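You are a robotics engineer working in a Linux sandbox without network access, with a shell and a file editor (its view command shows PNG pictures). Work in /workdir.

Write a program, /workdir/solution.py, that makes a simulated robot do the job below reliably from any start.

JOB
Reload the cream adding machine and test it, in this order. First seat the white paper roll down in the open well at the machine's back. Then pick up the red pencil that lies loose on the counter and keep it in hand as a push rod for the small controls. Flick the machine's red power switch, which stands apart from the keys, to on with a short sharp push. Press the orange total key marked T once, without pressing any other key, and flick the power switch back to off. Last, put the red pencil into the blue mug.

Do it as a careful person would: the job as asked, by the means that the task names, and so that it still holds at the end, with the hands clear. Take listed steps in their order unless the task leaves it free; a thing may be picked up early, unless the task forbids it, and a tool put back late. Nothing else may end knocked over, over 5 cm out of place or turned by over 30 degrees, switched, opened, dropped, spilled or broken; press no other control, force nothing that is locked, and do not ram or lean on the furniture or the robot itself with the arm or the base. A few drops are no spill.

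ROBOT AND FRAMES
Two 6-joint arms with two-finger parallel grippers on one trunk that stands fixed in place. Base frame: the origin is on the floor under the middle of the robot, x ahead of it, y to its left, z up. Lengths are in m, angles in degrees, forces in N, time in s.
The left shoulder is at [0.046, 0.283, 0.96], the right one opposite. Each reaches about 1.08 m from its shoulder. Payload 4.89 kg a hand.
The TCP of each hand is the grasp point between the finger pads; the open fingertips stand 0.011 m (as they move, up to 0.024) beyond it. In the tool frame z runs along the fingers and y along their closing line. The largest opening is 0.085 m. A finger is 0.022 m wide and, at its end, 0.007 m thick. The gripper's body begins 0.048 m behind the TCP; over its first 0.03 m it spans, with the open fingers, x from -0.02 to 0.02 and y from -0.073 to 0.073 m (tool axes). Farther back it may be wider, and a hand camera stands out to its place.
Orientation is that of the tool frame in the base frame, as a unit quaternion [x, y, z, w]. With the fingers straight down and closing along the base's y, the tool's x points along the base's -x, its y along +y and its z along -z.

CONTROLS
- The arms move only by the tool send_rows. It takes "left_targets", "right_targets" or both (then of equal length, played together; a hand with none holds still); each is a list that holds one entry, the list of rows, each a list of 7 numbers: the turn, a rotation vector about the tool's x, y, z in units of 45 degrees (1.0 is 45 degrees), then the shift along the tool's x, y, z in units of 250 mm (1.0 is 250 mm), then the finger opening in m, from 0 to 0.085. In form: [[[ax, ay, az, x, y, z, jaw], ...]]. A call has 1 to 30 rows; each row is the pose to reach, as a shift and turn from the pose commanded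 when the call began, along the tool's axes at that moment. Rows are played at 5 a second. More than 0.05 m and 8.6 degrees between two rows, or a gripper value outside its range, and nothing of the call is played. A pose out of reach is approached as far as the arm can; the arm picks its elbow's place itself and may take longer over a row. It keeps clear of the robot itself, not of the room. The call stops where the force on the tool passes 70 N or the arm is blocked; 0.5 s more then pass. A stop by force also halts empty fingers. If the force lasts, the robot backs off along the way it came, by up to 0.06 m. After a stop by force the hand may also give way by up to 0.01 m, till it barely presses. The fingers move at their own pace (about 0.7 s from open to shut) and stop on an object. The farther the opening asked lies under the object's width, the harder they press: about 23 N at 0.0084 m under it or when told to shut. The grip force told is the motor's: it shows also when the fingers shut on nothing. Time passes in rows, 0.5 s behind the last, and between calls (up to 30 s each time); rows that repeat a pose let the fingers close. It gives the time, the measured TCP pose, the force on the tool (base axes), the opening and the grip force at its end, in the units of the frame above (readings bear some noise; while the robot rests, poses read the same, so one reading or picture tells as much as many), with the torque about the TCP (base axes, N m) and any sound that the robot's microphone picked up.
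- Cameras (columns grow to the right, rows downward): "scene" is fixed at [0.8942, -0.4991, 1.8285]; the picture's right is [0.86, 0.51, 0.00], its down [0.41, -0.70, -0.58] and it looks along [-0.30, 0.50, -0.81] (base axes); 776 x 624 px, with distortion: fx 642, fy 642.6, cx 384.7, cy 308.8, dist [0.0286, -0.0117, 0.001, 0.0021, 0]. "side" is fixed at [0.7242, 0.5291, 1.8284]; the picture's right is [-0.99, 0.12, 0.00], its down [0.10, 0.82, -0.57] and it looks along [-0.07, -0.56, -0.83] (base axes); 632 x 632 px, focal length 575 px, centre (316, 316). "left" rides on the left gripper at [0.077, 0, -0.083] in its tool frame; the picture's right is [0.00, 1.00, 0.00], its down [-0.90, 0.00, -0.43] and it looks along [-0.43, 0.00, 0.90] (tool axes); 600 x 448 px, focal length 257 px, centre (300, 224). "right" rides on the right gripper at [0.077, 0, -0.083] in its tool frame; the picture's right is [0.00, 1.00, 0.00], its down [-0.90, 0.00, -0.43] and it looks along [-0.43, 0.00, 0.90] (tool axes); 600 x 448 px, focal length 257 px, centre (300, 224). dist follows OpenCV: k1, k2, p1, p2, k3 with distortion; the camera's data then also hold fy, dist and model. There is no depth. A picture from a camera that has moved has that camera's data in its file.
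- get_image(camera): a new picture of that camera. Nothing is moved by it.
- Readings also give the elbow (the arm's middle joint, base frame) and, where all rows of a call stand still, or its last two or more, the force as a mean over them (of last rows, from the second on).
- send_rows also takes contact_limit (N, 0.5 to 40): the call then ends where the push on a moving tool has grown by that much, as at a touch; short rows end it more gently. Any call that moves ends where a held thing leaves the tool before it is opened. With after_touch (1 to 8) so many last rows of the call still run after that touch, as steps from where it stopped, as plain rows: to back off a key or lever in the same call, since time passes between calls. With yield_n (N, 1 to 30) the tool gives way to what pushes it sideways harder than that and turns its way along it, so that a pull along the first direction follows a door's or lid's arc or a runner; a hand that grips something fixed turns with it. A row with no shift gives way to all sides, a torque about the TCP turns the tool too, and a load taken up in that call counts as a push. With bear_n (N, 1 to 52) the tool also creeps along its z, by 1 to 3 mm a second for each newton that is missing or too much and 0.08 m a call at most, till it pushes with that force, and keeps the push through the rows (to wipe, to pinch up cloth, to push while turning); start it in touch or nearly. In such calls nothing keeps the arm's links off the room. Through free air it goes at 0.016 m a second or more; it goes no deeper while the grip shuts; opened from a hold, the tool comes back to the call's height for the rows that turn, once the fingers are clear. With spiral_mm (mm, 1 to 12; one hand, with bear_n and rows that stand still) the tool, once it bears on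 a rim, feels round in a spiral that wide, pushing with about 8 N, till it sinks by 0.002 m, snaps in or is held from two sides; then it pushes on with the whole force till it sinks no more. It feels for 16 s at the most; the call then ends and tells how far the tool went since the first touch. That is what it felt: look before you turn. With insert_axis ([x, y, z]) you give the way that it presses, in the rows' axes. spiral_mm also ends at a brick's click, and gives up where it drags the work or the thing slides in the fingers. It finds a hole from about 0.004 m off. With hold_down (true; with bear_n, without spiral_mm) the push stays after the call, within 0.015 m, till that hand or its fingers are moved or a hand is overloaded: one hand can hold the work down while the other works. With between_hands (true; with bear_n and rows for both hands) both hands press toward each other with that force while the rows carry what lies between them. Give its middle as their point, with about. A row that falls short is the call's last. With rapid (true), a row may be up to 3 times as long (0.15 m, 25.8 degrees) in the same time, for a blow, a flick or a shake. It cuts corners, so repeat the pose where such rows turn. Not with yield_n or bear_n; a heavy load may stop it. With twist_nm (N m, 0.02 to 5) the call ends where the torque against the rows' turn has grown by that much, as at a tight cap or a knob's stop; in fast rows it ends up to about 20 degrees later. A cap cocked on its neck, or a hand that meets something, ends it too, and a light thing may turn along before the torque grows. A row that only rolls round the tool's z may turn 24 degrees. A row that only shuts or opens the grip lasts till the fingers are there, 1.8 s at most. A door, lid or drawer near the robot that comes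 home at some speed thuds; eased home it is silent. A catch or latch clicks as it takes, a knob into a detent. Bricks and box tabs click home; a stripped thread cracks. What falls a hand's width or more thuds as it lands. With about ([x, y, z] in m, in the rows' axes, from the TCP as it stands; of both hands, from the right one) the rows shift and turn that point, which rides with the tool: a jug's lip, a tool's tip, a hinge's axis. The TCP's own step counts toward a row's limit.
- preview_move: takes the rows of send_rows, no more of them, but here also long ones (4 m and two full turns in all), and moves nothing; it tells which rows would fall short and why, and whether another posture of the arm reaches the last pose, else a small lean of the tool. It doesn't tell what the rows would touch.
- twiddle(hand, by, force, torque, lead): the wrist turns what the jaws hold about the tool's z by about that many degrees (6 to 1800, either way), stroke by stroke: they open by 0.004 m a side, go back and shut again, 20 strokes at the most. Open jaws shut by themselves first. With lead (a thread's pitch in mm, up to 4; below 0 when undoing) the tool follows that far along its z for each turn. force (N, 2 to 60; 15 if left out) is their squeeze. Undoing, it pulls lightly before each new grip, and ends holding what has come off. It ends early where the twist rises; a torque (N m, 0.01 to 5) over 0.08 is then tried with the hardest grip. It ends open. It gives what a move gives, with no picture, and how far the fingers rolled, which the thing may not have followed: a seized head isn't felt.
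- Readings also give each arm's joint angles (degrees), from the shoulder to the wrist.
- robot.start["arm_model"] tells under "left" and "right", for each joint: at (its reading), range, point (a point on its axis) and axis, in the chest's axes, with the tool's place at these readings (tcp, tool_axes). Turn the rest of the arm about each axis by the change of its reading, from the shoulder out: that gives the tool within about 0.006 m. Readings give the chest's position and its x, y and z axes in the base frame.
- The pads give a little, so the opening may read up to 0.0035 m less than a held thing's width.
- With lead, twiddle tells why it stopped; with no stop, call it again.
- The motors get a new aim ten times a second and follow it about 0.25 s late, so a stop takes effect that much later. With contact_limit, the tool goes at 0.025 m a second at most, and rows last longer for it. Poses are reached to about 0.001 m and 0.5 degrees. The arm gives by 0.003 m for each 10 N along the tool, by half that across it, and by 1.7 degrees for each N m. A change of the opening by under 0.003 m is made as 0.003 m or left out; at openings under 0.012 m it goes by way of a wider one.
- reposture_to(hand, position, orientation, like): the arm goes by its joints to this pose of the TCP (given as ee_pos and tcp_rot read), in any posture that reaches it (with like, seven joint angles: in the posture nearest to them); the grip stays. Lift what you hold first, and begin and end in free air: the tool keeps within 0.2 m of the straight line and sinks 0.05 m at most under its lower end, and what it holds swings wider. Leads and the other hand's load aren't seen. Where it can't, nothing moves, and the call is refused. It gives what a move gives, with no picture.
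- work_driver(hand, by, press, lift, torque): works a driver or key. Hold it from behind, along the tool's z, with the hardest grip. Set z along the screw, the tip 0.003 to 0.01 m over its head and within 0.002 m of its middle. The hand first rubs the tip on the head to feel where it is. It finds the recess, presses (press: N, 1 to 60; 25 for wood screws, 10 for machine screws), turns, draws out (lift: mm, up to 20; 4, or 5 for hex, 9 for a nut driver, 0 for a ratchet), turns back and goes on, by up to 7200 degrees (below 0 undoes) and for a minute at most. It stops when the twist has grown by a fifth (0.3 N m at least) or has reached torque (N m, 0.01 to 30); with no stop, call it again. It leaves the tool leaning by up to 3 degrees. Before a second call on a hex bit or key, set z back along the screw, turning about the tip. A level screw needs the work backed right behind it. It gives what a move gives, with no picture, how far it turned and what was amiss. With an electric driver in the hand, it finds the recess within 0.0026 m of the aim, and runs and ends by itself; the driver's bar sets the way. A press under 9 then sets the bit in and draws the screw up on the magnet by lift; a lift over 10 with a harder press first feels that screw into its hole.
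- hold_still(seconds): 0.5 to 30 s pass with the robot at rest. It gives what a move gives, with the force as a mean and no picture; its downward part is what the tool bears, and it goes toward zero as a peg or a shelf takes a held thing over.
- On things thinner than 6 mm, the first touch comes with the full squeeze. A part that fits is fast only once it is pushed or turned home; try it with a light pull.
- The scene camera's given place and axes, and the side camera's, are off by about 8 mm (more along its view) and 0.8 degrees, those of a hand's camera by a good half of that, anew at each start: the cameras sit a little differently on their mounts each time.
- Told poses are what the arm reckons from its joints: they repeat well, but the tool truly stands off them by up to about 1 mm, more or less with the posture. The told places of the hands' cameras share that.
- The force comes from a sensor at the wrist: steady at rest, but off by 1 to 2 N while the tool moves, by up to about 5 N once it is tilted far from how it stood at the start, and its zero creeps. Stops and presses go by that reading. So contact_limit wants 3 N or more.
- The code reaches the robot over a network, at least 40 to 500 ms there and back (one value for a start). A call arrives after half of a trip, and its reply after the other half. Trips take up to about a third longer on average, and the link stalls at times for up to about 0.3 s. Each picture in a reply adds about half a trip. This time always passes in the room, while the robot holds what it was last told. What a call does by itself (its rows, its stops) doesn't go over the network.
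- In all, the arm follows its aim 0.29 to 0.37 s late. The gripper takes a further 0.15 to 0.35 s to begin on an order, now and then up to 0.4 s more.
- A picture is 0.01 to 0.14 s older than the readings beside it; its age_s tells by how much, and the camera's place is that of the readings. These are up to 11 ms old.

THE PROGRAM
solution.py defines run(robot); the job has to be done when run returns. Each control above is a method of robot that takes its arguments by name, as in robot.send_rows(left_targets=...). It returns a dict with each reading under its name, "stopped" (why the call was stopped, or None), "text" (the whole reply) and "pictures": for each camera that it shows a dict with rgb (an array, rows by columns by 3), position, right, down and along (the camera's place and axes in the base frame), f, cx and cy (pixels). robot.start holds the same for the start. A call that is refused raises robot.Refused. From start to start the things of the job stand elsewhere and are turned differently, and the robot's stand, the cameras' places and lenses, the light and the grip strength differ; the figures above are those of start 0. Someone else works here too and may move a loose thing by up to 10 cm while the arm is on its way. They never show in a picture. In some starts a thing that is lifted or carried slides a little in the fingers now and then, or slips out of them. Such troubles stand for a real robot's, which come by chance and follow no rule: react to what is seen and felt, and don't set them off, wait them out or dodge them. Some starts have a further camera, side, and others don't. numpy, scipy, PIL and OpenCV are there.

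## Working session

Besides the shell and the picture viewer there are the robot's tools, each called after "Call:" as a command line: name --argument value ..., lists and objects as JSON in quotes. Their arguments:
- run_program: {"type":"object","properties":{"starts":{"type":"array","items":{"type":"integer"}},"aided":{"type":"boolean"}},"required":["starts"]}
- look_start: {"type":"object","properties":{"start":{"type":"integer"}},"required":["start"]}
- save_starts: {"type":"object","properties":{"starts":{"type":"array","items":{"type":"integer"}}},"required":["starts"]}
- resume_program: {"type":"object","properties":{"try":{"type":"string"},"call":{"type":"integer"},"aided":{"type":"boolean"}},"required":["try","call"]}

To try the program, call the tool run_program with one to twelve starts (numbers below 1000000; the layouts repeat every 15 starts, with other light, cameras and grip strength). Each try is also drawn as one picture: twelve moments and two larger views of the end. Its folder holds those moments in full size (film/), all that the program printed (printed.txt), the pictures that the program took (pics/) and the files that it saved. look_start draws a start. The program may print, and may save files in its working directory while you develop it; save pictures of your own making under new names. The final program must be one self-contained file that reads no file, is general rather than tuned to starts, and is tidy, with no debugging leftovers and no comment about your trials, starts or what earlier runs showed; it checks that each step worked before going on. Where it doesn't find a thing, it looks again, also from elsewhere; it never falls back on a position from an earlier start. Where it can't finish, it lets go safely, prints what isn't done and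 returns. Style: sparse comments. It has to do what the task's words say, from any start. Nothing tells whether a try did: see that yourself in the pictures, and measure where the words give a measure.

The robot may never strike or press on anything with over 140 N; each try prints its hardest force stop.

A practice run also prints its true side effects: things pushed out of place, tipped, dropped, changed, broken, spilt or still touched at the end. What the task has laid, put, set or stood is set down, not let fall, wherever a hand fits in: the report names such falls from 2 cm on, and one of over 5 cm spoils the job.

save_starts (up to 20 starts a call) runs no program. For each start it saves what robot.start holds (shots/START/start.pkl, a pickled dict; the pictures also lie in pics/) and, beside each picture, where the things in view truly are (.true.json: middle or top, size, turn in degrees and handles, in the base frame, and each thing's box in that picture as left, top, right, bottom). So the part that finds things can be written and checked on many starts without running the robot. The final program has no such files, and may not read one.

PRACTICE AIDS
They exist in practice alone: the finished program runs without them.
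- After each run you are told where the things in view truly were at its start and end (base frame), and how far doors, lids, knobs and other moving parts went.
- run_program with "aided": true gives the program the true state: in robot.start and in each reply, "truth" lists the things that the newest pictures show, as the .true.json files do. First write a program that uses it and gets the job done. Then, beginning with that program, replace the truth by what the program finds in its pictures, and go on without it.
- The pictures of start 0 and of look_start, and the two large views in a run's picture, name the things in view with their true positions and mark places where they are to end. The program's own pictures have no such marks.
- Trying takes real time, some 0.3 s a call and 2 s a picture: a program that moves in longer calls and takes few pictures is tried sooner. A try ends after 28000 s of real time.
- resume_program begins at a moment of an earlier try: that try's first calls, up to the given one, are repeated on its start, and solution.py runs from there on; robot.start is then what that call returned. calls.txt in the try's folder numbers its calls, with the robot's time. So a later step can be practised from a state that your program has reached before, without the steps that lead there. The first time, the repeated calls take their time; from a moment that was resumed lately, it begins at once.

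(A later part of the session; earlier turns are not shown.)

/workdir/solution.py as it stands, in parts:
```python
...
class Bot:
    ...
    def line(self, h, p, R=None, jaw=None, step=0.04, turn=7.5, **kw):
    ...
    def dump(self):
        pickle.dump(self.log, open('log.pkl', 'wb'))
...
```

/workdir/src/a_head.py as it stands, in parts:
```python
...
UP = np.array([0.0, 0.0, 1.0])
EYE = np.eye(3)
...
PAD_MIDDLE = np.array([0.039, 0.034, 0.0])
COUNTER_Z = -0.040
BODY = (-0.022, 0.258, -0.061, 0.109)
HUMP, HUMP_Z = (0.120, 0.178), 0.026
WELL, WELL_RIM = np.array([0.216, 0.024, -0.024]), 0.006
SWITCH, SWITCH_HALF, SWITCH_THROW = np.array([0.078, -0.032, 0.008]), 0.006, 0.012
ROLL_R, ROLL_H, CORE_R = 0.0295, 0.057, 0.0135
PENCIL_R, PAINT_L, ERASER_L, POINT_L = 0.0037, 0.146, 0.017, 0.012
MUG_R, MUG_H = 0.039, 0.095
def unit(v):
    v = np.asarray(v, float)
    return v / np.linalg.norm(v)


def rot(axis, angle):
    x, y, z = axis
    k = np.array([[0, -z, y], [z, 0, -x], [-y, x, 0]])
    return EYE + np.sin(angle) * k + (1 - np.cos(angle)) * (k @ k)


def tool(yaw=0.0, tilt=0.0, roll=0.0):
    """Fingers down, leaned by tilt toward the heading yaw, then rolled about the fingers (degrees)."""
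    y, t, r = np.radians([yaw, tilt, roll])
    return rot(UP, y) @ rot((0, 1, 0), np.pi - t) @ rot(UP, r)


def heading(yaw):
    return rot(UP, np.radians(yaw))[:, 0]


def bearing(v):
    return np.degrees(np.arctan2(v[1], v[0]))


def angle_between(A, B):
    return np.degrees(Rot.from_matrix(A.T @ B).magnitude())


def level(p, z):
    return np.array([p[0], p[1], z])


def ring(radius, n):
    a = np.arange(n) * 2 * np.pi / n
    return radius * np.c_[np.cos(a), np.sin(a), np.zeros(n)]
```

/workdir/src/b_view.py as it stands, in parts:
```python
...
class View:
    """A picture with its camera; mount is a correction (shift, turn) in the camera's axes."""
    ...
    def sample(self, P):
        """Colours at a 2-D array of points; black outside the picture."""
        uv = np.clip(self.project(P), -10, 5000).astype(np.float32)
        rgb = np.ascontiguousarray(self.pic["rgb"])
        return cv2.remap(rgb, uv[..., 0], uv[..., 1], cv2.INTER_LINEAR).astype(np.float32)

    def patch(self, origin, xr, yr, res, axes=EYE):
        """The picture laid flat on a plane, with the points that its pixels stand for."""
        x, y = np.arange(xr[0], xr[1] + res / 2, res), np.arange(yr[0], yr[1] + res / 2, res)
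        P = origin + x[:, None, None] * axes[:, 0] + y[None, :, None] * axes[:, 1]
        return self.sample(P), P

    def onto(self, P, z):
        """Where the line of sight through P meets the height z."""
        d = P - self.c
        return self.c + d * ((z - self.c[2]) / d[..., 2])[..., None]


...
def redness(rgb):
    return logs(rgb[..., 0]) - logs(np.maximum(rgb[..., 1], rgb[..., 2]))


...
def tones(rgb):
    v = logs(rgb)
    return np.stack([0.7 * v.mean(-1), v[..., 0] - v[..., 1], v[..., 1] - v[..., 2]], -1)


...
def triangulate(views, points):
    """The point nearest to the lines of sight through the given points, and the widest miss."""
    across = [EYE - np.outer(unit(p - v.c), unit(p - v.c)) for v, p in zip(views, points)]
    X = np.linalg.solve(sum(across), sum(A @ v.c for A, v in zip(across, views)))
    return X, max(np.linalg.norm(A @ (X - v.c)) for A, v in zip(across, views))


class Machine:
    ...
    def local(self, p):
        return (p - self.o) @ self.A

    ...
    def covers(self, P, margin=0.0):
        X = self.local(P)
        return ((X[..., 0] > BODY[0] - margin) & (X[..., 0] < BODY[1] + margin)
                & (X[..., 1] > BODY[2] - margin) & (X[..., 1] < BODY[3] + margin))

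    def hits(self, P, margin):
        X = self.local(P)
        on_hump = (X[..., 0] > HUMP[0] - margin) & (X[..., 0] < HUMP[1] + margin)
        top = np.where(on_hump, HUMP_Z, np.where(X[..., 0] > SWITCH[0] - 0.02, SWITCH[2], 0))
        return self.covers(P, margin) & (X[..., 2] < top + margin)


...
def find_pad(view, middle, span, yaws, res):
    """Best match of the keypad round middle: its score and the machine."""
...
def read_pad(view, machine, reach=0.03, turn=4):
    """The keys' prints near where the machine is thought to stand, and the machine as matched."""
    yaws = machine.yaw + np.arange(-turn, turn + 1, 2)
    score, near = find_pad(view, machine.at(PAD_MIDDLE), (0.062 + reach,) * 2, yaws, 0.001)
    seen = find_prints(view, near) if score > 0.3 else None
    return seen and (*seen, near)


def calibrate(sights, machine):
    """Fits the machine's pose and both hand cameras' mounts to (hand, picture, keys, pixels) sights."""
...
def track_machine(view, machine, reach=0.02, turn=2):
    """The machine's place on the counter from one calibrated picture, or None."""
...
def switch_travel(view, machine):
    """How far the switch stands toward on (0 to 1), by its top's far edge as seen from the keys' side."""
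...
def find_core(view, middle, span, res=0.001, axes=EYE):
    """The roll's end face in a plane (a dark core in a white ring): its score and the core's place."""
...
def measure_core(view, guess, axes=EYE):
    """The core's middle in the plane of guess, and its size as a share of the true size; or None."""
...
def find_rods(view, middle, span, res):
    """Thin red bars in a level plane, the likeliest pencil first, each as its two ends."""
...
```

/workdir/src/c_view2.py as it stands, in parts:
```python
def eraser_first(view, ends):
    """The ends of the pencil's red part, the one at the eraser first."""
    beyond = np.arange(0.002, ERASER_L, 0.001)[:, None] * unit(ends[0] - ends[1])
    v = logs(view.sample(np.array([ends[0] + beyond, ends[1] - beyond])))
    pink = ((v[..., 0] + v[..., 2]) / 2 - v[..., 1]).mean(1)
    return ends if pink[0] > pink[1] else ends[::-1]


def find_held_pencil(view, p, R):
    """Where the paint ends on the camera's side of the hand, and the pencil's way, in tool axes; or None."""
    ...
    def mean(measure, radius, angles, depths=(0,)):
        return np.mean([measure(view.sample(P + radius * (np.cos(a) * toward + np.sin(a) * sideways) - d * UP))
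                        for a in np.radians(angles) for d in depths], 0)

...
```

View /workdir/pics/m.png

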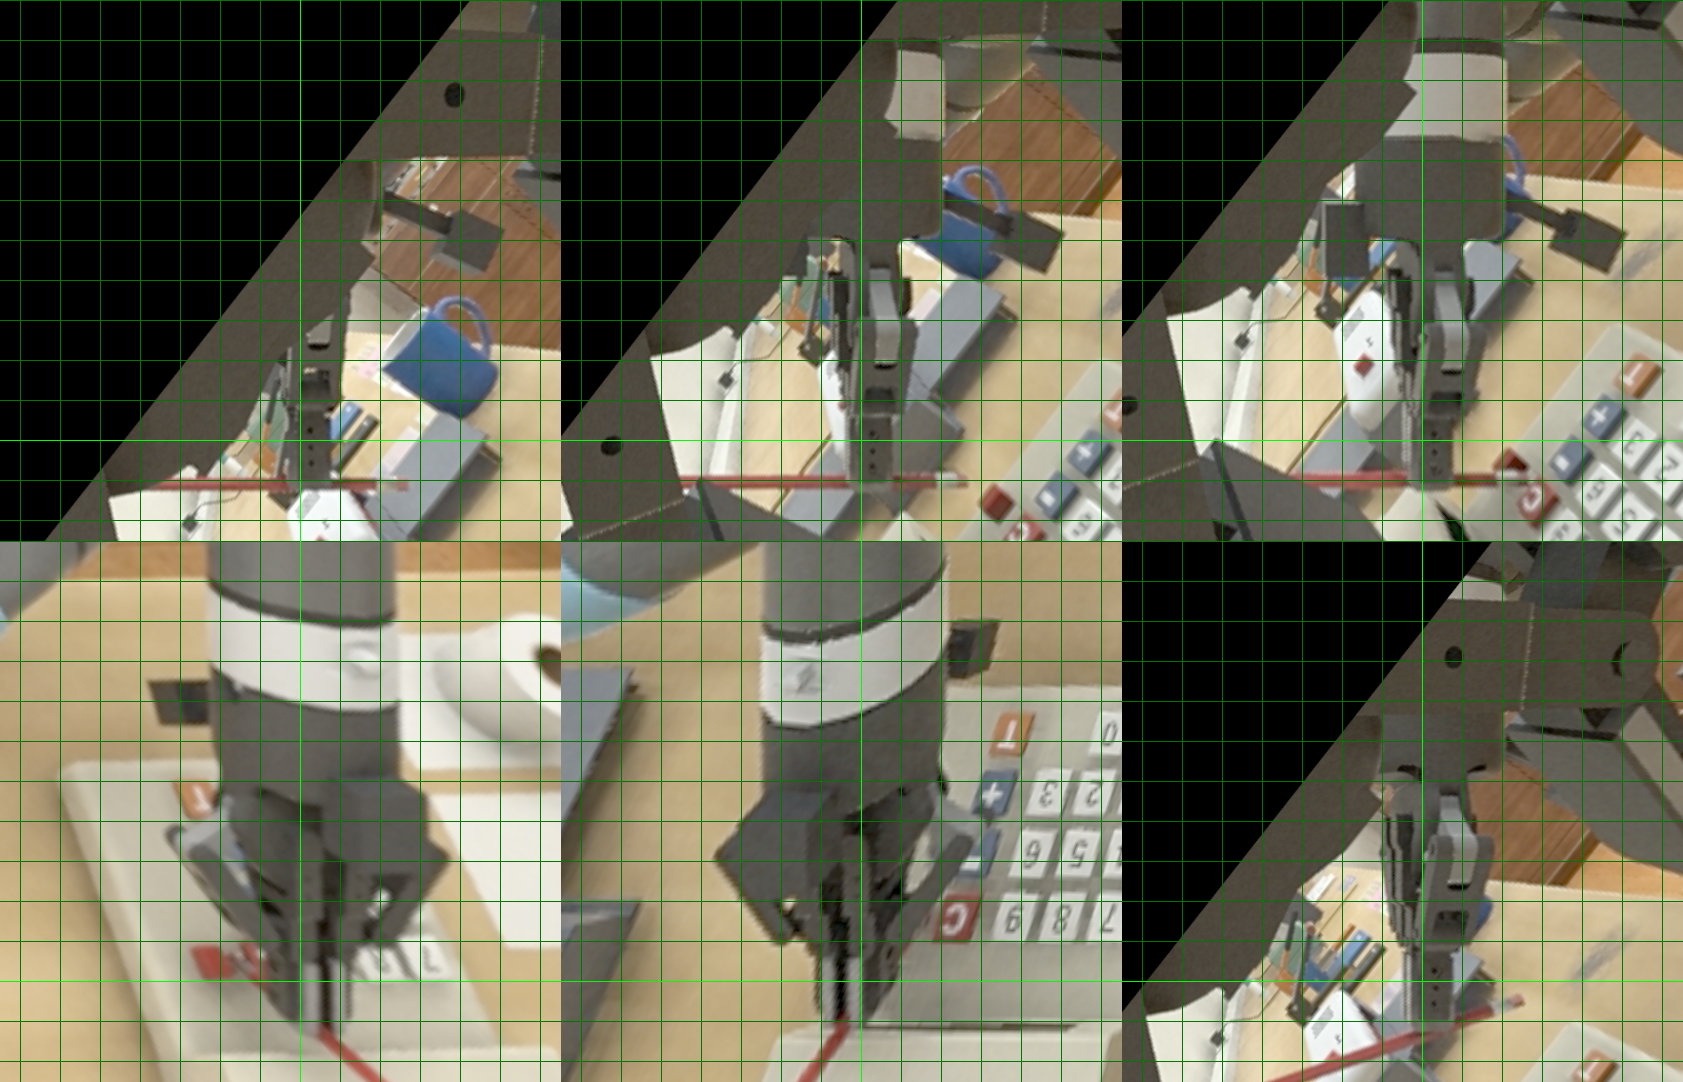

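```bash
cd /workdir/src && cat > d_arm.py <<'E'


# ---------------------------------------------------------------- moving

class Unfinished(Exception):
    """A step can't be completed."""


class Blocked(Unfinished):
    """A move is out of reach or was stopped."""


class Lost(Exception):
    """The held thing has left the fingers."""


class Chain:
    """An arm's kinematics."""

    def __init__(self, model, chest, axes):
        A = np.array(axes, float).T
        self.used = [i for i, (low, high) in enumerate(model["range"]) if high > low]
        self.q0 = np.radians(model["at"])[self.used]
        margin = np.array([3, 3, 10, 3, 3, 3])
        self.low, self.high = np.radians(np.array(model["range"])[self.used].T + [margin, -margin])
        self.points = np.array(model["point"])[self.used] @ A.T + chest
        self.axes = [unit(A @ model["axis"][i]) for i in self.used]
        self.p0 = A @ model["tcp"] + chest
        self.R0 = Rot.from_matrix(A @ np.array(model["tool_axes"]).T).as_matrix()

    def forward(self, q):
        R, t, points, axes = EYE, np.zeros(3), [], []
        for c, a, turn in zip(self.points, self.axes, q - self.q0):
            points.append(R @ c + t)
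            axes.append(R @ a)
            Q = rot(a, turn)
            R, t = R @ Q, t + R @ (c - Q @ c)
        return R @ self.p0 + t, R @ self.R0, np.array(points), np.array(axes)

    def solve(self, p, R, q=None):
        """Joint angles within range for a pose, continuing from q or else in the first posture; or None."""
        free = q is None
        q = np.array(self.q0 if free else q)
        if free:
            q[-1] += (self.R0.T @ R)[2, 2] * np.arctan2(*(self.R0.T @ R)[1::-1, 0])
        for _ in range(60):
            p1, R1, points, axes = self.forward(q)
            error = np.r_[p - p1, 0.3 * Rot.from_matrix(R @ R1.T).as_rotvec()]
            if np.linalg.norm(error) < 2e-4:
                if free:
                    q[-1] = (q[-1] + np.pi) % (2 * np.pi) - np.pi
                return q if np.all((q > self.low) & (q < self.high)) else None
            J = np.vstack([np.cross(axes, p1 - points).T, 0.3 * axes.T])
            dq = np.linalg.solve(J.T @ J + 1e-4 * np.eye(6), J.T @ error)
            q += dq * min(1.0, 0.4 / np.abs(dq).max())
            q[2] = max(q[2], self.low[2] - 0.05)
        return None


def hull(opening):
    """Points on the outline of a gripper and its camera, in tool axes."""
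    h = opening / 2
    slices = [(0.012, 0.011, h + 0.010), (0.0, 0.011, h + 0.016), (-0.02, 0.018, h + 0.031),
              (-0.04, 0.02, 0.05 + 0.4 * h), (-0.062, 0.02, 0.062 + 0.3 * h), (-0.1, 0.036, 0.045), (-0.16, 0.036, 0.036)]
    body = [(i * x, j * y, z) for z, x, y in slices for i in (-1, 0, 1) for j in (-1, 0, 1) if i or j]
    return np.array(body + [(x, y, z) for x, z in ((0.068, -0.095), (0.092, -0.083), (0.102, -0.104))
                            for y in (-0.015, 0.015)])


class Arm:
    def __init__(self, robot, name):
        start = robot.start
        self.robot, self.name = robot, name
        self.chain = Chain(start["arm_model"][name], np.array(start["chest position"]), start["chest axes"])
        self.jaw, self.holding, self.clicks = 0.085, False, 0
        self.read(start)
        self.mount = np.zeros(6)
        self.eye = self.R.T @ (np.array(start["pictures"][name]["position"]) - self.p)
        self.rest = np.array([0.48, 0.42 if name == "left" else -0.42, self.p[2]])

    def read(self, reply):
        n = self.name
        self.p, self.R = np.array(reply[n + "_ee_pos"]), Rot.from_quat(reply[n + "_tcp_rot"]).as_matrix()
        self.q = np.radians(reply[n + "_joint angles"])[self.chain.used]
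        self.force, self.width = np.array(reply[n + "_contact_force"]), reply[n + "_gripper_width"]
        self.clicks += sum(line.count("click") for line in reply["text"].splitlines() if line.startswith("heard"))
        if self.holding and self.width < self.jaw + 0.002:
            self.holding = False
            raise Lost()
        return reply

    def look(self):
        return View(self.read(self.robot.get_image(camera=self.name))["pictures"][self.name], self.mount)

    def send(self, steps, **options):
        """Plays (shift in base axes, turn in tool axes) steps, all from the present pose."""
        rows = [[*map(float, np.r_[np.divide(turn, np.pi / 4), self.R.T @ shift / 0.25]), self.jaw]
                for shift, turn in steps]
        return self.read(self.robot.send_rows(**{self.name + "_targets": [rows]}, **options))

    def nudge(self, shifts, **options):
        return self.send([(np.array(s, float), np.zeros(3)) for s in shifts], **options)

    def grip(self, jaw):
        self.jaw, self.holding = jaw, False
        self.nudge([(0, 0, 0)] * 5)

    def reaches(self, p, R):
        return self.chain.solve(p, R) is not None

    def route(self, p, R, step):
        """Poses that lead to (p, R) within the joints' ranges, in a straight line where that works; or None."""
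        goal = self.chain.solve(p, R)
        if goal is None:
            return None
        turn = Rot.from_matrix(self.R.T @ R).as_rotvec()

        def straight(s):
            return self.p + s * (p - self.p), self.R @ Rot.from_rotvec(s * turn).as_matrix()

        def by_joints(s):
            return self.chain.forward(self.q + s * (goal - self.q))[:2]

        def mixed(s):
            return straight(s)[0], by_joints(s)[1]

        for way in (straight, mixed, by_joints):
            fine = [way(s) for s in np.linspace(0, 1, 21)]
            pace = max(max(np.linalg.norm(b[0] - a[0]) / step, angle_between(a[1], b[1]) / 7.0)
                       for a, b in zip(fine, fine[1:]))
            n = max(1, int(np.ceil(20 * pace)))
            path, q = [way(i / n) for i in range(1, n)] + [(p, R)], self.q
            for pose in path:
                q = self.chain.solve(*pose, q) if q is not None else None
            sag = min(p[2], self.p[2]) - min(pose[0][2] for pose in path)
            if q is not None and np.abs(q - goal).max() < 0.1 and sag < 0.02:
                return path
        return None

    def move(self, p, R=None, step=0.04, guard=None):
        """Goes to a pose. With guard (N) it may end at a touch, and tells whether it did."""
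        p, R = np.array(p, float), self.R if R is None else R
        path = self.route(p, R, step)
        if path is None:
            raise Blocked(f"the {self.name} hand can't reach {p.round(2)}")
        options = {"contact_limit": guard} if guard else {}
        for i in range(0, len(path), 22):
            steps = [(x - self.p, Rot.from_matrix(self.R.T @ X).as_rotvec()) for x, X in path[i:i + 22]]
            stopped = self.send(steps, **options)["stopped"]
            if stopped and guard:
                return True
            if stopped:
                raise Blocked(f"the {self.name} hand was stopped: {stopped}")
        if np.linalg.norm(self.p - p) > 0.005 or angle_between(self.R, R) > 3:
            raise Blocked(f"the {self.name} hand fell short of {p.round(2)}")
        return False

    def above(self, p, R, height):
        """The highest point over p, up to height, that the hand reaches."""
        return next((level(p, z) for z in np.arange(height, p[2] + 0.01, -0.02) if self.reaches(level(p, z), R)), p)

    def travel(self, p, R, height, step=0.04):
        """Goes to a pose by way of a clear height."""
        up, over = self.above(self.p, self.R, height), self.above(p, R, height)
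        if up[2] > self.p[2]:
            self.move(up, step=step)
        if over[2] > p[2]:
            self.move(over, R, step)
        self.move(p, R, step)

    def viewpoint(self, target, yaw, slant, distance, roll=0):
        """A reachable pose that shows target clear of the fingers, looking toward yaw at about that slant."""
        for more in (0, 8, 16, 24, 32):
            for turn in (0, 15, -15, 30, -30):
                R = tool(yaw + turn, slant + more + (17 if roll else -17), roll)
                p = target - distance * tool(yaw + turn, slant + more)[:, 2] - R @ self.eye
                if self.reaches(p, R):
                    return p, R
        raise Blocked(f"the {self.name} hand can't look at {target.round(2)}")
E
cat > e_job.py <<'E'


# ---------------------------------------------------------------- the job

class Job:
    def __init__(self, robot):
        self.robot = robot
        self.left, self.right = Arm(robot, "left"), Arm(robot, "right")
        self.fixed = {c: np.zeros(6) for c in ("scene", "side") if c in robot.start["pictures"]}
        self.machine = self.mug = self.laid = self.tip = self.way = self.overhang = None
        self.clear = 1.15

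    # ---- looking about

    def look_at(self, arm, target, yaw, slant, distance, roll=0):
        arm.travel(*arm.viewpoint(target, yaw, slant, distance, roll), self.clear)
        return arm.look()

    def park(self, arm):
        arm.travel(arm.rest, tool(), self.clear)

    def fixed_views(self):
        return [View(self.robot.get_image(camera=c)["pictures"][c], mount) for c, mount in self.fixed.items()]

    def surveys(self, arm):
        """Ever new views of the counter: the fixed cameras first, then the hand's from several places."""
        yield self.fixed_views()
        sign = 1 if arm is self.left else -1
        for y, yaw in ((0.2, -10), (0.0, -30), (0.3, 30), (-0.15, -60), (0.1, -90)):
            try:
                yield [self.look_at(arm, self.machine.at((0.03, sign * y, COUNTER_Z)), sign * yaw, 40, 0.4)]
            except Blocked:
                continue
        self.park(arm)
        yield self.fixed_views()

    def area(self, height):
        """Middle and half size of the part of the counter that is searched, at a height over it."""
        return self.machine.at((0.08, 0, COUNTER_Z + height)), (0.30, 0.62)

    # ---- the machine

    def spot_machine(self):
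        pictures = list(self.robot.start["pictures"].values())
        for arm, y in ((None, 0), (self.left, 0.3), (self.left, 0.0), (self.right, -0.3)):
            if arm:
                pictures = [self.look_at(arm, np.array([0.8, y, 0.9]), 0, 35, 0.45).pic] + [
                    v.pic for v in self.fixed_views()]
            views = [View(pic) for pic in pictures]
            for z, yaws in ((0.92, range(-20, 21, 5)), (0.92, range(-180, 180, 6)), (0.8, range(-40, 41, 5)),
                            (1.04, range(-40, 41, 5))):
                found = [find_pad(v, np.array([0.8, 0, z]), (0.4, 0.7), yaws, 0.002) for v in views]
                best = max(found, key=lambda f: f[0])
                if best[0] > 0.52:
                    good = [(v, m.at(PAD_MIDDLE)) for v, (score, m) in zip(views, found) if score > 0.52]
                    middle, miss = triangulate(*zip(*good)) if len(good) > 1 else (None, 1.0)
                    machine = best[1]
                    return Machine([*(middle - machine.A @ PAD_MIDDLE), machine.pose[3]]) if miss < 0.03 else machine
        raise Unfinished("the adding machine wasn't found")

    def survey_machine(self):
        """Finds the machine, and by its keypad corrects the places of all cameras."""
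        machine, sights = self.spot_machine(), []
        self.clear = machine.o[2] + 0.14
        plans = ((self.left, [(0, 20, 0.25, 0), (-80, 30, 0.2, 0), (-25, 45, 0.2, 0), (5, 15, 0.21, 180)]),
                 (self.right, [(45, 15, 0.21, 180), (15, 35, 0.2, 0), (-5, 50, 0.2, 0), (85, 35, 0.2, 0)]))
        for arm, poses in plans:
            count = 0
            for k, (yaw, slant, distance, roll) in enumerate(poses + [(y + 12, s + 6, 0.25, r) for y, s, _, r in poses]):
                if k >= len(poses) and count >= len(poses):
                    break
                view = self.look_at(arm, machine.at(PAD_MIDDLE), yaw, slant, distance, roll)
                seen = read_pad(view, machine, 0.05, 6)
                dbg("pad", arm.name, seen and len(seen[0]))  #D
                if seen:
                    sights.append((arm.name, view.pic, *seen[:2]))
                    machine, count = seen[2], count + 1
            if count < 3:
                raise Unfinished(f"the {arm.name} camera can't make out the keypad")
            self.park(arm)
        self.machine, mounts, misfit = calibrate(sights, machine)
        dbg("cal", self.machine.pose, mounts["left"] * 1e3, mounts["right"] * 1e3, misfit)  #D
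        if misfit > 2.5:
            raise Unfinished("the views of the keypad don't agree")
        self.left.mount, self.right.mount = mounts["left"], mounts["right"]
        self.clear = self.machine.o[2] + 0.14
        middle = self.machine.at(PAD_MIDDLE)
        for camera in self.fixed:
            view = View(self.robot.start["pictures"][camera])
            score, seen = find_pad(view, middle, (0.12, 0.12), [self.machine.yaw], 0.0015)
            if score > 0.5:
                self.fixed[camera] = np.r_[view.R.T @ (middle - seen.at(PAD_MIDDLE)), 0, 0, 0]

    def follow_machine(self, view):
        """Takes up a shift of the machine; tells whether the view shows the keypad."""
        seen = track_machine(view, self.machine) or track_machine(view, self.machine, 0.12, 30)
        dbg("follow", seen and (seen.pose - self.machine.pose) * 1e3)  #D
        if seen and (np.linalg.norm(seen.at(PAD_MIDDLE) - self.machine.at(PAD_MIDDLE)) > 0.002
                     or abs(seen.yaw - self.machine.yaw) > 1.0):
            self.machine = seen
        return seen is not None

    def check_machine(self, arm):
        sign = 1 if arm is self.left else -1
        for yaw, slant in ((-85, 40), (-60, 35), (-90, 50)):
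            if self.follow_machine(self.look_at(arm, self.machine.at(PAD_MIDDLE), sign * yaw, slant, 0.28)):
                return
        raise Unfinished("the keypad isn't in sight any more")

    def bumps(self, p, R, opening, margin):
        """How many points of a hand's outline come within margin of the machine or the mug."""
        P = p + hull(opening) @ R.T
        hit = self.machine.hits(P, margin)
        if self.mug is not None:
            hit |= (np.linalg.norm((P - self.mug)[:, :2], axis=1) < MUG_R + margin) & (P[:, 2] < self.mug[2] + margin)
        return hit.sum()

    # ---- the roll

    def inspect_roll(self, guess):
        """The middle of an upright roll's top from two close views, or None."""
        for _ in range(3):
            views, points = [], []
            for yaw, slant in ((-25, 28), (20, 0)):
                view = self.look_at(self.left, guess, yaw, slant, 0.2, 180 if not slant else 0)
                score, top = find_core(view, guess, (0.14, 0.14))
                seen = measure_core(view, top) if score > 0.45 else None
                dbg("core", round(score, 2), seen)  #D
                if not seen:
                    return None
                guess = seen[0]
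                views.append(view)
                points.append(guess)
            top, miss = triangulate(views, points)
            dbg("roll top", top, miss)  #D
            if miss < 0.002 and np.linalg.norm(top - guess) < 0.08:
                return top
        return None

    def find_roll(self):
        for views in self.surveys(self.left):
            for score, guess in sorted((find_core(v, *self.area(ROLL_H), 0.0015) for v in views), key=lambda f: -f[0]):
                top = self.inspect_roll(guess) if score > 0.42 else None
                if top is not None:
                    return top
        raise Unfinished("the paper roll wasn't found")

    def seated(self, middle):
        off = self.machine.local(middle) - WELL - ROLL_H / 2 * UP
        return abs(off[0]) < 0.012 and abs(off[1]) < 0.05 and abs(off[2]) < 0.006

    def take_roll(self, top):
        """Grips the upright roll; returns its top in tool axes, or None where it has to be looked for anew."""
        arm, opening = self.left, 0.085
        for yaw in (20, 35, 10, 50, 65, -5, -20, -35, -50, -65, 80):
            R = tool(yaw, 38, 180)
            offset = -0.008 * R[:, 2] - 0.018 * UP
            if (all(arm.reaches(top + offset + d, R) for d in (-0.07 * R[:, 2], 0.06 * UP))
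                    and not self.bumps(top + offset, R, opening, 0.006)):
                break
        else:
            raise Unfinished("there is no room to grip the roll")
        arm.travel(top + offset - 0.07 * R[:, 2], R, self.clear)
        for back in (0.035, 0.0):
            seen = measure_core(arm.look(), top)
            dbg("approach", seen and (seen[0] - top) * 1e3, seen and seen[1])  #D
            if not seen or np.linalg.norm(seen[0] - top) > 0.004:
                return None
            top = seen[0]
            if arm.move(top + offset - back * R[:, 2], R, 0.005, guard=5):
                return None
        arm.grip(2 * ROLL_R - 0.009)
        arm.holding = abs(arm.width - 2 * ROLL_R) < 0.005
        self.laid = arm.p, R
        return arm.R.T @ (top - arm.p) if arm.holding else None

    def roll_in_hand(self, top):
        arm = self.left
        view = arm.look()
        score, guess = find_core(view, arm.p + arm.R @ top, (0.05, 0.05))
        seen = measure_core(view, guess) if score > 0.4 else None
        dbg("in hand", seen and (arm.R.T @ (view.c + (seen[0] - view.c) / seen[1] - arm.p) - top) * 1e3, seen and seen[1])  #D
        return arm.R.T @ (view.c + (seen[0] - view.c) / seen[1] - arm.p) if seen else top

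    def lower_roll(self, top):
        arm = self.left

        def bottom():
            return arm.p + arm.R @ top - ROLL_H * UP

        def place(local, R, step=0.025, guard=None):
            return arm.move(self.machine.at(local) + ROLL_H * UP - R @ top, R, step, guard)

        beside = np.array([WELL[0] + 0.004, BODY[3] + ROLL_R + 0.03, COUNTER_Z + 0.02])
        start = self.machine.local(bottom())
        way = self.machine.at(np.linspace(start, beside, 20))
        beside[2] = HUMP_Z + 0.015 if self.machine.covers(way, ROLL_R + 0.012).any() else beside[2]
        R = next((R for R in (tool(self.machine.yaw + y, 38, 180) for y in (12, 18, 24, -12))
                  if all(arm.reaches(self.machine.at(x) + ROLL_H * UP - R @ top, R)
                         for x in (beside, WELL - 0.01 * UP, level(beside, 0.045)))), None)
        if R is None:
            raise Unfinished("the well is out of reach")
        place(level(start, max(beside[2], start[2] + 0.015)), arm.R, 0.01)
        place(beside, R)
        self.follow_machine(self.right.look())
        top = self.roll_in_hand(top)
        beside[2] = max(beside[2], WELL_RIM + 0.012)
        place(beside, R, 0.015)
        if place([beside[0], WELL[1], beside[2]], R, 0.008, guard=6):
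            arm.move(arm.p + 0.03 * UP, step=0.01)
            place([beside[0], WELL[1], beside[2] + 0.03], R, 0.01)
        top = self.roll_in_hand(top)
        for shift in (0, 0.004, -0.004, 0.008, -0.008, 0.013, -0.013):
            target = WELL + (shift, 0, 0)
            place(level(target, max(WELL_RIM, self.machine.local(bottom())[2]) + 0.005), R, 0.005)
            place(target - 0.008 * UP, R, 0.002, guard=5)
            dbg("down", shift, self.machine.local(bottom()) * 1e3, arm.force)  #D
            if self.machine.local(bottom())[2] < WELL[2] + 0.012:
                return
            arm.nudge([0.004 * UP])
        raise Unfinished("the roll doesn't go down into the well")

    def withdraw(self, arm, opening):
        arm.grip(opening)
        back = arm.p - 0.05 * arm.R[:, 2]
        arm.move(arm.above(back, arm.R, back[2] + 0.02), step=0.02)

    def seat_roll(self):
        self.check_machine(self.right)
        top = None
        for _ in range(8):
            top = self.find_roll() if top is None else top
            if self.seated(top - ROLL_H / 2 * UP):
                self.park(self.left)
                return
            guess = top
            try:
                held = self.take_roll(top)
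                if held is not None:
                    self.lower_roll(held)
                    guess = self.machine.at(WELL + ROLL_H * UP)
            except Lost:
                print("The roll slipped out of the fingers; looking for it again.")
                guess = level(self.left.p, guess[2])
            self.withdraw(self.left, 0.085)
            self.follow_machine(self.right.look())
            top = self.inspect_roll(guess)
        raise Unfinished("the roll isn't seated")

    # ---- taking the pencil

    def inspect_pencil(self, guess):
        """The ends of the pencil's red part, the eraser's first, and the two close views that show them; or None."""
        for _ in range(3):
            views, rods = [], []
            for yaw, slant in ((75, 30), (10, 20)):
                view = self.look_at(self.right, guess, yaw, slant, 0.27)
                found = [r for r in find_rods(view, guess, (0.2, 0.2), 0.0008) if np.linalg.norm(r[0] - r[1]) < 0.18]
                if not found:
                    return None
                guess = found[0].mean(0)
                views.append(view)
                rods.append(found[0])
            if (rods[0][0] - rods[0][1]) @ (rods[1][0] - rods[1][1]) < 0:
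                rods[0] = rods[0][::-1]
            ends, misses = zip(*(triangulate(views, [rod[k] for rod in rods]) for k in (0, 1)))
            ends, lying = np.array(ends), self.machine.counter + PENCIL_R
            dbg("pencil", ends.ravel(), np.array(misses) * 1e3, np.linalg.norm(ends[0] - ends[1]))  #D
            if max(misses) < 0.003 and abs(np.linalg.norm(ends[0] - ends[1]) - PAINT_L) < 0.008:
                if np.abs(ends[:, 2] - lying).max() < 0.006:
                    ends = views[1].onto(rods[1], lying)
                return eraser_first(views[1], ends), views
        return None

    def find_pencil(self):
        middle, span = self.area(PENCIL_R)
        for views in self.surveys(self.right):
            spots = [(i, k, rod.mean(0)) for i, v in enumerate(views)
                     for k, rod in enumerate(find_rods(v, middle, span, 0.0015)[:4])]
            spots.sort(key=lambda s: (-sum(np.linalg.norm(s[2] - t[2]) < 0.04 for t in spots if t[0] != s[0]),
                                      s[1] + 5 * np.linalg.norm(s[2] - self.machine.o)))
            for _, _, guess in spots[:3]:
                try:
                    seen = self.inspect_pencil(guess)
                except Blocked:
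                    continue
                if seen:
                    return seen[0], seen[1] + views
        raise Unfinished("the pencil wasn't found")

    def unproven(self, P, views, near):
        """Which points no view shows to be in free air, by bare counter or the known machine behind them."""
        free = P[:, 2] > self.machine.counter + 0.11
        round_it = np.array([level(near, self.machine.counter) + ring(r, 24) for r in (0.015, 0.03, 0.05)])
        for view in views:
            wood = np.median(tones(view.sample(round_it))[..., 1:], (0, 1))
            colour = view.sample(P[None])[0]
            bare = (np.linalg.norm(tones(colour)[:, 1:] - wood, axis=1) < 0.16) & (colour.max(1) > 40)
            free |= bare | self.machine.covers(view.onto(P, self.machine.o[2]))
        return ~free

    def pencil_grasp(self, ends, views, refused):
        """The best of the grips near either end that the hand reaches: (which, p, R, overhang)."""
        options, outline = [], hull(0.02)
        for end, overhang in ((0, ERASER_L), (1, POINT_L)):
            way = unit(ends[end] - ends[1 - end])
            flat = tool(bearing(-way))
            for lever in (0.047, 0.04, 0.06):
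                at = ends[end] + (overhang - lever) * way
                for pitch, lean in ((0, 0), (8, 0), (-8, 0), (0, 8), (0, -8), (16, 0), (-16, 0), (16, 10), (16, -10),
                                    (-16, 10), (-16, -10), (0, 18), (0, -18), (26, 0), (-26, 0)):
                    R = flat @ rot((0, 1, 0), np.radians(pitch)) @ rot((1, 0, 0), np.radians(lean))
                    p = at - 0.0205 * R[:, 2]
                    cost = (0.8 * end + 60 * abs(lever - 0.047) + (abs(pitch) + 1.5 * abs(lean)) / 8
                            + 5 * self.bumps(p + 0.002 * UP, R, 0.02, 0.004) + 3 * refused.count(end)
                            + 0.5 * self.unproven(p + outline[16:] * (1.15, 1.15, 1) @ R.T, views, at).sum())
                    options.append((cost, end, p, R, overhang))
        for cost, end, p, R, overhang in sorted(options, key=lambda o: o[0]):
            if self.right.reaches(p - 0.004 * UP, R) and self.right.reaches(p + 0.05 * UP, R):
                dbg("grasp", round(cost, 1), end, p, R[:, 2], [round(min(o[0] for o in options if o[1] == e), 1) for e in (0, 1)])  #D
                return end, p, R, overhang
        raise Unfinished("the pencil is out of reach")

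    def pencil_offset(self, at, R, overhang, end):
        """How far the pencil's near end lies from where it was seen, or None where it is gone."""
        way, side = unit(end - at), unit(np.cross(UP, end - at))
        im, P = self.right.look().patch(end, (-0.03, 0.012), (-0.012, 0.012), 0.0004, np.c_[way, side, UP])
        red = cv2.GaussianBlur(redness(im), (0, 0), 1.0)
        paint = red > (np.percentile(red, 90) + np.percentile(red, 30)) / 2
        rows = np.flatnonzero(paint.sum(1) > 10)
        if np.percentile(red, 90) < 0.45 or len(rows) < 40 or rows[0] > 2:
            return None
        last = rows[np.flatnonzero(np.diff(np.r_[rows, 999]) > 2)[0]]
        sideways = (P[:last][paint[:last]].mean(0) - end) @ side
        return sideways * side + (P[last, 0] - end) @ way * way

    def grip_pencil(self, ends, p, R, overhang, end):
        """One attempt at the planned grip; tells whether the pencil is in hand."""
        arm = self.right
        arm.jaw = 0.02
        at, seen = p + 0.0205 * R[:, 2], ends[end]
        arm.travel(arm.above(p + 0.05 * UP, R, p[2] + 0.08), R, self.clear)
        for height in (0.028, 0.008):
            offset = self.pencil_offset(at, R, overhang, seen)
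            dbg("offset", offset is not None and offset * 1e3)  #D
            if offset is None or np.linalg.norm(offset) > 0.005:
                return False
            p, at, seen = p + offset, at + offset, seen + offset
            if arm.move(p + height * UP, R, 0.005, guard=4):
                return False
        on_counter = at[2] < self.machine.counter + 2 * PENCIL_R
        touched = arm.move(p - (0.003 if on_counter else 0.0005) * UP, R, 0.001, guard=3)
        dbg("touch", touched, (arm.p - p) * 1e3)  #D
        if arm.p[2] > p[2] + 0.005:
            return False
        arm.jaw = 0.0
        arm.nudge([0.0003 * UP * touched] * 6)
        arm.holding = 0.003 < arm.width < 0.012
        self.laid, self.overhang = (arm.p, R), overhang
        return arm.holding

    def take_pencil(self):
        arm, refused, seen = self.right, [], None
        for _ in range(8):
            arm.jaw = 0.085
            ends, views = seen or self.find_pencil()
            end, p, R, overhang = self.pencil_grasp(ends, views, refused)
            if self.grip_pencil(ends, p, R, overhang, end):
                arm.move(arm.above(arm.p, R, arm.p[2] + 0.045), step=0.012)
                return
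            self.withdraw(arm, 0.02)
            arm.move(arm.above(arm.p, arm.R, self.clear))
            arm.jaw = 0.085
            seen = self.inspect_pencil(ends.mean(0))
            if seen and np.abs(seen[0] - ends).max() < 0.004:
                refused.append(end)
        raise Unfinished("the pencil can't be picked up")

    def lay_down(self, arm):
        """Sets what the hand holds back where it was taken."""
        p, R = self.laid
        arm.travel(p + 0.04 * UP, R, self.clear + 0.06, 0.025)
        arm.move(p - 0.003 * UP, R, 0.002, guard=4)
        self.withdraw(arm, min(0.085, arm.width + 0.02))

    def with_pencil(self, step):
        """Does a step with the pencil in hand, taking it up again whenever it is lost."""
        for _ in range(5):
            try:
                if not self.right.holding:
                    self.park(self.left)
                    self.take_pencil()
                    self.tip = None
                return step()
            except Lost:
                print("The pencil is out of the hand; looking for it again.")
                self.right.move(self.right.above(self.right.p, self.right.R, self.clear), step=0.02)
                self.park(self.right)
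        raise Unfinished("the pencil doesn't stay in the fingers")

    # ---- working the controls

    def watch_controls(self):
        self.left.travel(*self.left.viewpoint(self.machine.at((0.04, 0, 0.03)), self.machine.yaw - 78, 58, 0.28),
                         self.clear)

    def gauge_pencil(self, view):
        """Measures how the pencil sits in the fingers; tells whether the view shows it."""
        arm = self.right
        seen = find_held_pencil(view, arm.p, arm.R)
        dbg("held", seen and (seen[0] + self.overhang * seen[1]) * 1e3, seen and np.degrees(np.arcsin(seen[1][2])), arm.width)  #D
        if seen:
            self.tip, self.way = seen[0] + self.overhang * seen[1], seen[1]
        return seen is not None

    def skew(self):
        return np.degrees(np.arctan2(self.way[2], self.way[0]))

    def rod_pose(self, points, slopes):
        """The hand's turn that holds the pencil at the first of the slopes that is clear at all points of its tip."""
        for slope in slopes:
            for yaw in (0, 12, -12):
                R = tool(self.machine.yaw + yaw, slope - self.skew())
                places = [self.machine.at(x) - R @ self.tip for x in points]
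                if all(self.right.reaches(p, R) and not self.bumps(p, R, 0.008, 0.004)
                       and (p + hull(0.008) @ R.T)[:, 2].min() > self.machine.counter + 0.01 for p in places):
                    return R
        return None

    def regrip(self):
        self.lay_down(self.right)
        raise Lost()

    def poise(self, start, end, slopes):
        """Brings the pencil's tip to start (machine axes), turned so that it can go on to end."""
        arm = self.right
        self.watch_controls()
        if self.tip is None:
            self.tip, self.way = np.array([0.047, 0, 0.0205]), EYE[0]
            R = tool(self.machine.yaw, 45)
            arm.travel(self.machine.at(level(start, 0.05)) - R @ self.tip, R, self.clear - 0.04, 0.025)
        height = max(0.035, start[2])
        for _ in range(6):
            view = self.left.look()
            self.follow_machine(view)
            if not self.gauge_pencil(view):
                height = 0.05 + 0.02 * (height < 0.06)
                arm.move(self.machine.at(level(start, height)) - arm.R @ self.tip, step=0.02)
                continue
            R = self.rod_pose([start, end], slopes)
            if R is None or not 0.028 < np.linalg.norm(self.tip - (0, 0, 0.02)) < 0.08:
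                self.regrip()
            off = self.machine.local(arm.p + arm.R @ self.tip) - start
            if np.linalg.norm(off) < 0.0015 and angle_between(arm.R, R) < 3:
                return view
            if np.linalg.norm(off[:2]) > 0.01 or angle_between(arm.R, R) > 6:
                arm.move(self.machine.at(level(start, height)) - R @ self.tip, R, 0.02)
            arm.move(self.machine.at(start) - R @ self.tip, R, 0.01)
        raise Unfinished("the pencil's tip can't be made out")

    def switch_state(self):
        travel = switch_travel(self.left.look(), self.machine)
        dbg("switch", travel)  #D
        if travel is None:
            raise Unfinished("the switch isn't in sight")
        return travel

    def flick(self, on):
        arm, sign = self.right, -1 if on else 1
        self.watch_controls()
        for attempt in range(4):
            if self.right.holding and self.tip is not None and abs(self.switch_state() - on) < 0.25:
                return
            rest = SWITCH[1] - SWITCH_THROW * on
            end = np.array([SWITCH[0] - 0.004, rest - sign * (SWITCH_HALF + PENCIL_R - 0.0012 * attempt), -0.0018])
            stroke = np.array([0, sign * 0.045, -0.015])
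            self.poise(end - stroke, end, (52, 46, 58, 40))
            back = stroke + (0, -sign * 0.007, 0.002)
            arm.nudge([self.machine.A @ s for s in (stroke, stroke, back, back + 0.035 * UP)], rapid=True)
            dbg("flick", arm.clicks)  #D
        if abs(self.switch_state() - on) > 0.25:
            raise Unfinished("the switch doesn't move")

    def press_total(self):
        arm = self.right
        key = np.array([-0.002, 0, 0])
        self.poise(key + 0.008 * UP, key - 0.004 * UP, (68, 62, 56, 50, 44))
        arm.nudge([-0.004 * UP] * 3)
        clicks, rest = arm.clicks, arm.force[2]
        try:
            for _ in range(14):
                clicked = arm.clicks > clicks
                arm.nudge([-0.001 * UP] * 3)
                dbg("key", arm.clicks - clicks, round(arm.force[2] - rest, 1), round(self.machine.local(arm.p + arm.R @ self.tip)[2] * 1e3, 1))  #D
                if clicked or arm.force[2] - rest > (6 if arm.clicks > clicks else 10):
                    break
            arm.nudge([0.015 * UP, 0.035 * UP])
        except Lost:
            if arm.clicks == clicks:
                raise
            arm.move(arm.p + 0.08 * UP)
        if arm.clicks == clicks:
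            raise Unfinished("the total key didn't click")

    # ---- the mug

    def spot_mug(self, views):
        score, rim = max((find_mug(v, *self.area(MUG_H), 0.006) for v in views), key=lambda f: f[0])
        return rim if score > 0.25 else None

    def watch_mug(self, guess):
        """The middle of the mug's rim as the left hand sees it from beside, or None."""
        for yaw, slant in ((-75, 50), (-55, 45), (-90, 58)):
            view = self.look_at(self.left, guess - 0.01 * UP, yaw, slant, 0.34)
            score, rim = find_mug(view, guess, (0.15, 0.15), 0.003)
            dbg("mug", round(score, 2), rim)  #D
            if score > 0.25:
                return rim
        return None

    def find_mug(self):
        for views in self.surveys(self.left):
            guess = self.spot_mug(views)
            rim = None if guess is None else self.watch_mug(guess)
            if rim is not None:
                return rim
        raise Unfinished("the mug wasn't found")

    def in_mug(self, view):
        """Whether a red rod leans out of the mug."""
        out = ring(1.0, 120)
        low, high = self.mug - 0.025 * out - (MUG_H - 0.008) * UP, self.mug + (MUG_R - 0.008) * out
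        P = high[:, None] + np.linspace(0.0, 0.5, 30)[None, :, None] * (high - low)[:, None]
        side = np.cross(P - view.c, (high - low)[:, None])
        side /= np.linalg.norm(side, axis=-1, keepdims=True)
        red = np.array([redness(view.sample(P + d * side)) for d in np.arange(-0.016, 0.0161, 0.002)])
        ridge = red[4:-4] - np.maximum(red[:-8], red[8:])
        dbg("in mug", np.median(ridge, -1).max())  #D
        return np.median(ridge, -1).max() > 0.18

    def stow_pencil(self):
        arm, length = self.right, PAINT_L + ERASER_L + POINT_L
        if self.tip is None:
            self.tip, self.way = np.array([0.047, 0, 0.0205]), EYE[0]
        arm.travel(self.machine.at((-0.07, -0.12, 0.2)), tool(35, 20), self.clear, 0.025)
        arm.travel(level(arm.rest, self.machine.counter + 0.3) + (0.14, 0.05, 0), tool(35, 66, 180), self.clear, 0.025)
        self.mug = self.find_mug()
        for _ in range(6):
            low = self.tip - length * self.way
            for yaw in (35, 20, 50, 5, 65, -15, -35):
                R = tool(yaw, 66 + self.skew(), 180)
                over = self.mug + 0.025 * UP - R @ low
                inside = self.mug - 0.017 * heading(yaw) - (MUG_H - 0.006) * UP - R @ low
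                if all(arm.reaches(p, R) for p in (over, inside - 0.01 * UP, inside - 0.07 * R[:, 2])):
                    break
            else:
                raise Unfinished("the mug is out of reach")
            if np.linalg.norm(arm.p - over) < 0.004 and angle_between(arm.R, R) < 4:
                break
            arm.travel(over, R, over[2], 0.025)
            view = self.left.look()
            self.gauge_pencil(view)
            score, rim = find_mug(view, self.mug, (0.15, 0.15), 0.002)
            dbg("mug", round(score, 2), rim)  #D
            self.mug = rim if score > 0.25 else self.find_mug()
        else:
            raise Unfinished("the pencil can't be brought over the mug")
        touched = arm.move(inside + 0.014 * UP, R, 0.005, guard=3) or arm.move(inside - 0.012 * UP, R, 0.0015, guard=3)
        dbg("stow", touched, (arm.p - inside) * 1e3)  #D
        if arm.p[2] > inside[2] + 0.03:
            arm.move(over, R, 0.01)
            return False
        arm.grip(0.03)
        arm.move(arm.p - 0.07 * R[:, 2], step=0.02)
        return True

    def pencil_in_mug(self):
        self.park(self.right)
        rim = self.watch_mug(self.mug)
        self.mug = self.mug if rim is None else rim
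        return self.in_mug(self.left.look()) or self.in_mug(self.look_at(self.left, self.mug, -45, 40, 0.3))

    def put_pencil_away(self):
        for _ in range(5):
            try:
                if not self.right.holding:
                    self.park(self.left)
                    self.take_pencil()
                    self.tip = None
                if not self.stow_pencil():
                    continue
            except Lost:
                print("The pencil is out of the hand; looking for it again.")
            if self.mug is not None and self.pencil_in_mug():
                return
        raise Unfinished("the pencil isn't in the mug")

    # ---- the whole

    def let_go(self):
        for arm in (self.left, self.right):
            try:
                if arm.holding:
                    self.lay_down(arm)
            except (Unfinished, Lost, self.robot.Refused):
                pass
            try:
                self.park(arm)
            except (Unfinished, Lost, self.robot.Refused):
                print(f"The {arm.name} hand couldn't be drawn back.")


def run(robot):
    job = Job(robot)
    steps = [("find the adding machine", job.survey_machine),
             ("seat the roll", job.seat_roll),
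             ("switch on", lambda: job.with_pencil(lambda: job.flick(True))),
             ("press the total key", lambda: job.with_pencil(job.press_total)),
             ("switch off", lambda: job.with_pencil(lambda: job.flick(False))),
             ("put the pencil into the mug", job.put_pencil_away)]
    for k, (_, step) in enumerate(steps):
        try:
            dbg("==", steps[k][0])  #D
            step()
        except (Unfinished, robot.Refused) as trouble:
            print(f"Stopped: {trouble}. Not done: {', '.join(name for name, _ in steps[k:])}.")
            break
    else:
        print("The job is done.")
    job.let_go()
E
cat > z_debug.py <<'E'


import pickle, traceback
np.set_printoptions(precision=4, suppress=True, linewidth=220)
_LOG, _TXT = [], []
def dbg(*a):
    s = ' '.join(str(np.round(x, 4) if isinstance(x, (float, np.ndarray)) else x) for x in a)
    _TXT.append(s)
class _Spy:
    def __init__(self, robot):
        self._r = robot; self.start = robot.start; self.Refused = robot.Refused; self.n = 0
    def __getattr__(self, name):
        f = getattr(self._r, name)
        def g(**kw):
            r = f(**kw); self.n += 1
            extra = [l[:160] for l in r['text'].split('\n') if l.startswith(('heard', 'left hand', 'right hand'))]
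            if r.get('stopped') or extra: _TXT.append(f"  [{self.n} t={r['t']}] {str(r.get('stopped'))[:110]} {extra}")
            if name == 'get_image':
                _TXT.append(f"  [{self.n}] pic {len(_LOG)} {kw['camera']}")
                _LOG.append(dict(cam=kw['camera'], pic=r['pictures'][kw['camera']], s={k: v for k, v in r.items() if k not in ('pictures', 'arm_model')}))
            return r
        return g
_run = run
def run(robot):
    try:
        _run(_Spy(robot))
    except Exception:
        print(traceback.format_exc()[-900:])
    finally:
        pickle.dump(_LOG, open('log.pkl', 'wb')); open('dbg.txt', 'w').write('\n'.join(_TXT) + '\n')
E
cat > build.sh <<'E'
#!/bin/bash
cd /workdir/src
if [ "$1" = final ]; then cat a_head.py b_view.py c_view2.py d_arm.py e_job.py | grep -v '#D$' > ../solution.py
else cat a_head.py b_view.py c_view2.py d_arm.py e_job.py z_debug.py > ../solution.py; fi
python3 -m py_compile ../solution.py && wc -l ../solution.py
E
chmod +x build.sh; ./build.sh
```

```text
1233 ../solution.py
```

```bash
cd /workdir/dev; cat > tk.py <<'E'
import pickle,time
exec(open('../solution.py').read())
class Rb: pass
rb=Rb(); rb.start=pickle.load(open('../shots/1/start.pkl','rb'))
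J=Job(rb)
t=time.time(); m=J.spot_machine(); print(m.pose,time.time()-t)
print(J.left.eye,J.right.eye, J.left.chain.axes[-1])
for arm,poses in ((J.left, [(0, 20, 0.25, 0), (-80, 30, 0.2, 0), (-25, 45, 0.2, 0), (5, 15, 0.21, 180)]),(J.right, [(45, 15, 0.21, 180), (15, 35, 0.2, 0), (-5, 50, 0.2, 0), (85, 35, 0.2, 0)])):
    for ps in poses:
        p,R=arm.viewpoint(m.at(PAD_MIDDLE),*ps)
        t=time.time(); path=arm.route(p,R,0.04); q=arm.chain.solve(p,R)
        print(arm.name,ps,p,R[:,2].round(2),np.degrees(q).round(),path and len(path),round(time.time()-t,2))
        arm.p,arm.R,arm.q=p,R,q
bad=0
rng=np.random.default_rng(0)
for i in range(300):
    p=rng.uniform((0.55,-0.4,0.9),(0.9,0.2,1.2)); R=tool(rng.uniform(-90,90),rng.uniform(0,68),rng.choice([0,180]))
    q=J.right.chain.solve(p,R)
    if q is not None and not 0<np.degrees(q[4])<180: bad+=1
print(bad)
E
python3 tk.py
```

```text
[0.7955 0.1418 0.9127 0.    ] 2.4419143199920654
[ 0.0762 -0.0003 -0.083 ] [ 0.0772 -0.0004 -0.0824] [-0.0007  0.0002  1.    ]
left (0, 20, 0.25, 0) [0.8294 0.1761 1.0688] [ 0.05  0.   -1.  ] [ 8. 44. 41. 87. 90.  8.] 11 0.02
left (-80, 30, 0.2, 0) [0.8336 0.1828 1.0222] [ 0.04 -0.22 -0.97] [  4.  42.  52.  97.  77. -76.] 12 0.02
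left (-25, 45, 0.2, 0) [0.8027 0.1909 1.0167] [ 0.43 -0.2  -0.88] [  4.  28.  84. 139.  80. -19.] 9 0.01
left (5, 15, 0.21, 180) [0.7598 0.169  1.0048] [ 0.53  0.05 -0.85] [  12.   26.   93.  149.   99. -165.] 23 0.01
right (45, 15, 0.21, 180) [0.781  0.1216 1.0048] [ 0.37  0.37 -0.85] [ 26.  45.  60. 136.  80. 163.] 20 0.02
right (15, 35, 0.2, 0) [0.8045 0.1682 1.0188] [ 0.42  0.11 -0.9 ] [ 32.  58.  31. 114.  97.  15.] 22 0.02
right (-5, 50, 0.2, 0) [0.7911 0.18   1.0142] [ 0.54 -0.05 -0.84] [ 37.  59.  32. 117. 111.  37.] 4 0.01
right (85, 35, 0.2, 0) [0.8235 0.1469 1.0188] [ 0.15  0.41 -0.9 ] [ 24.  60.  25. 104.  72. -43.] 11 0.02
0
```

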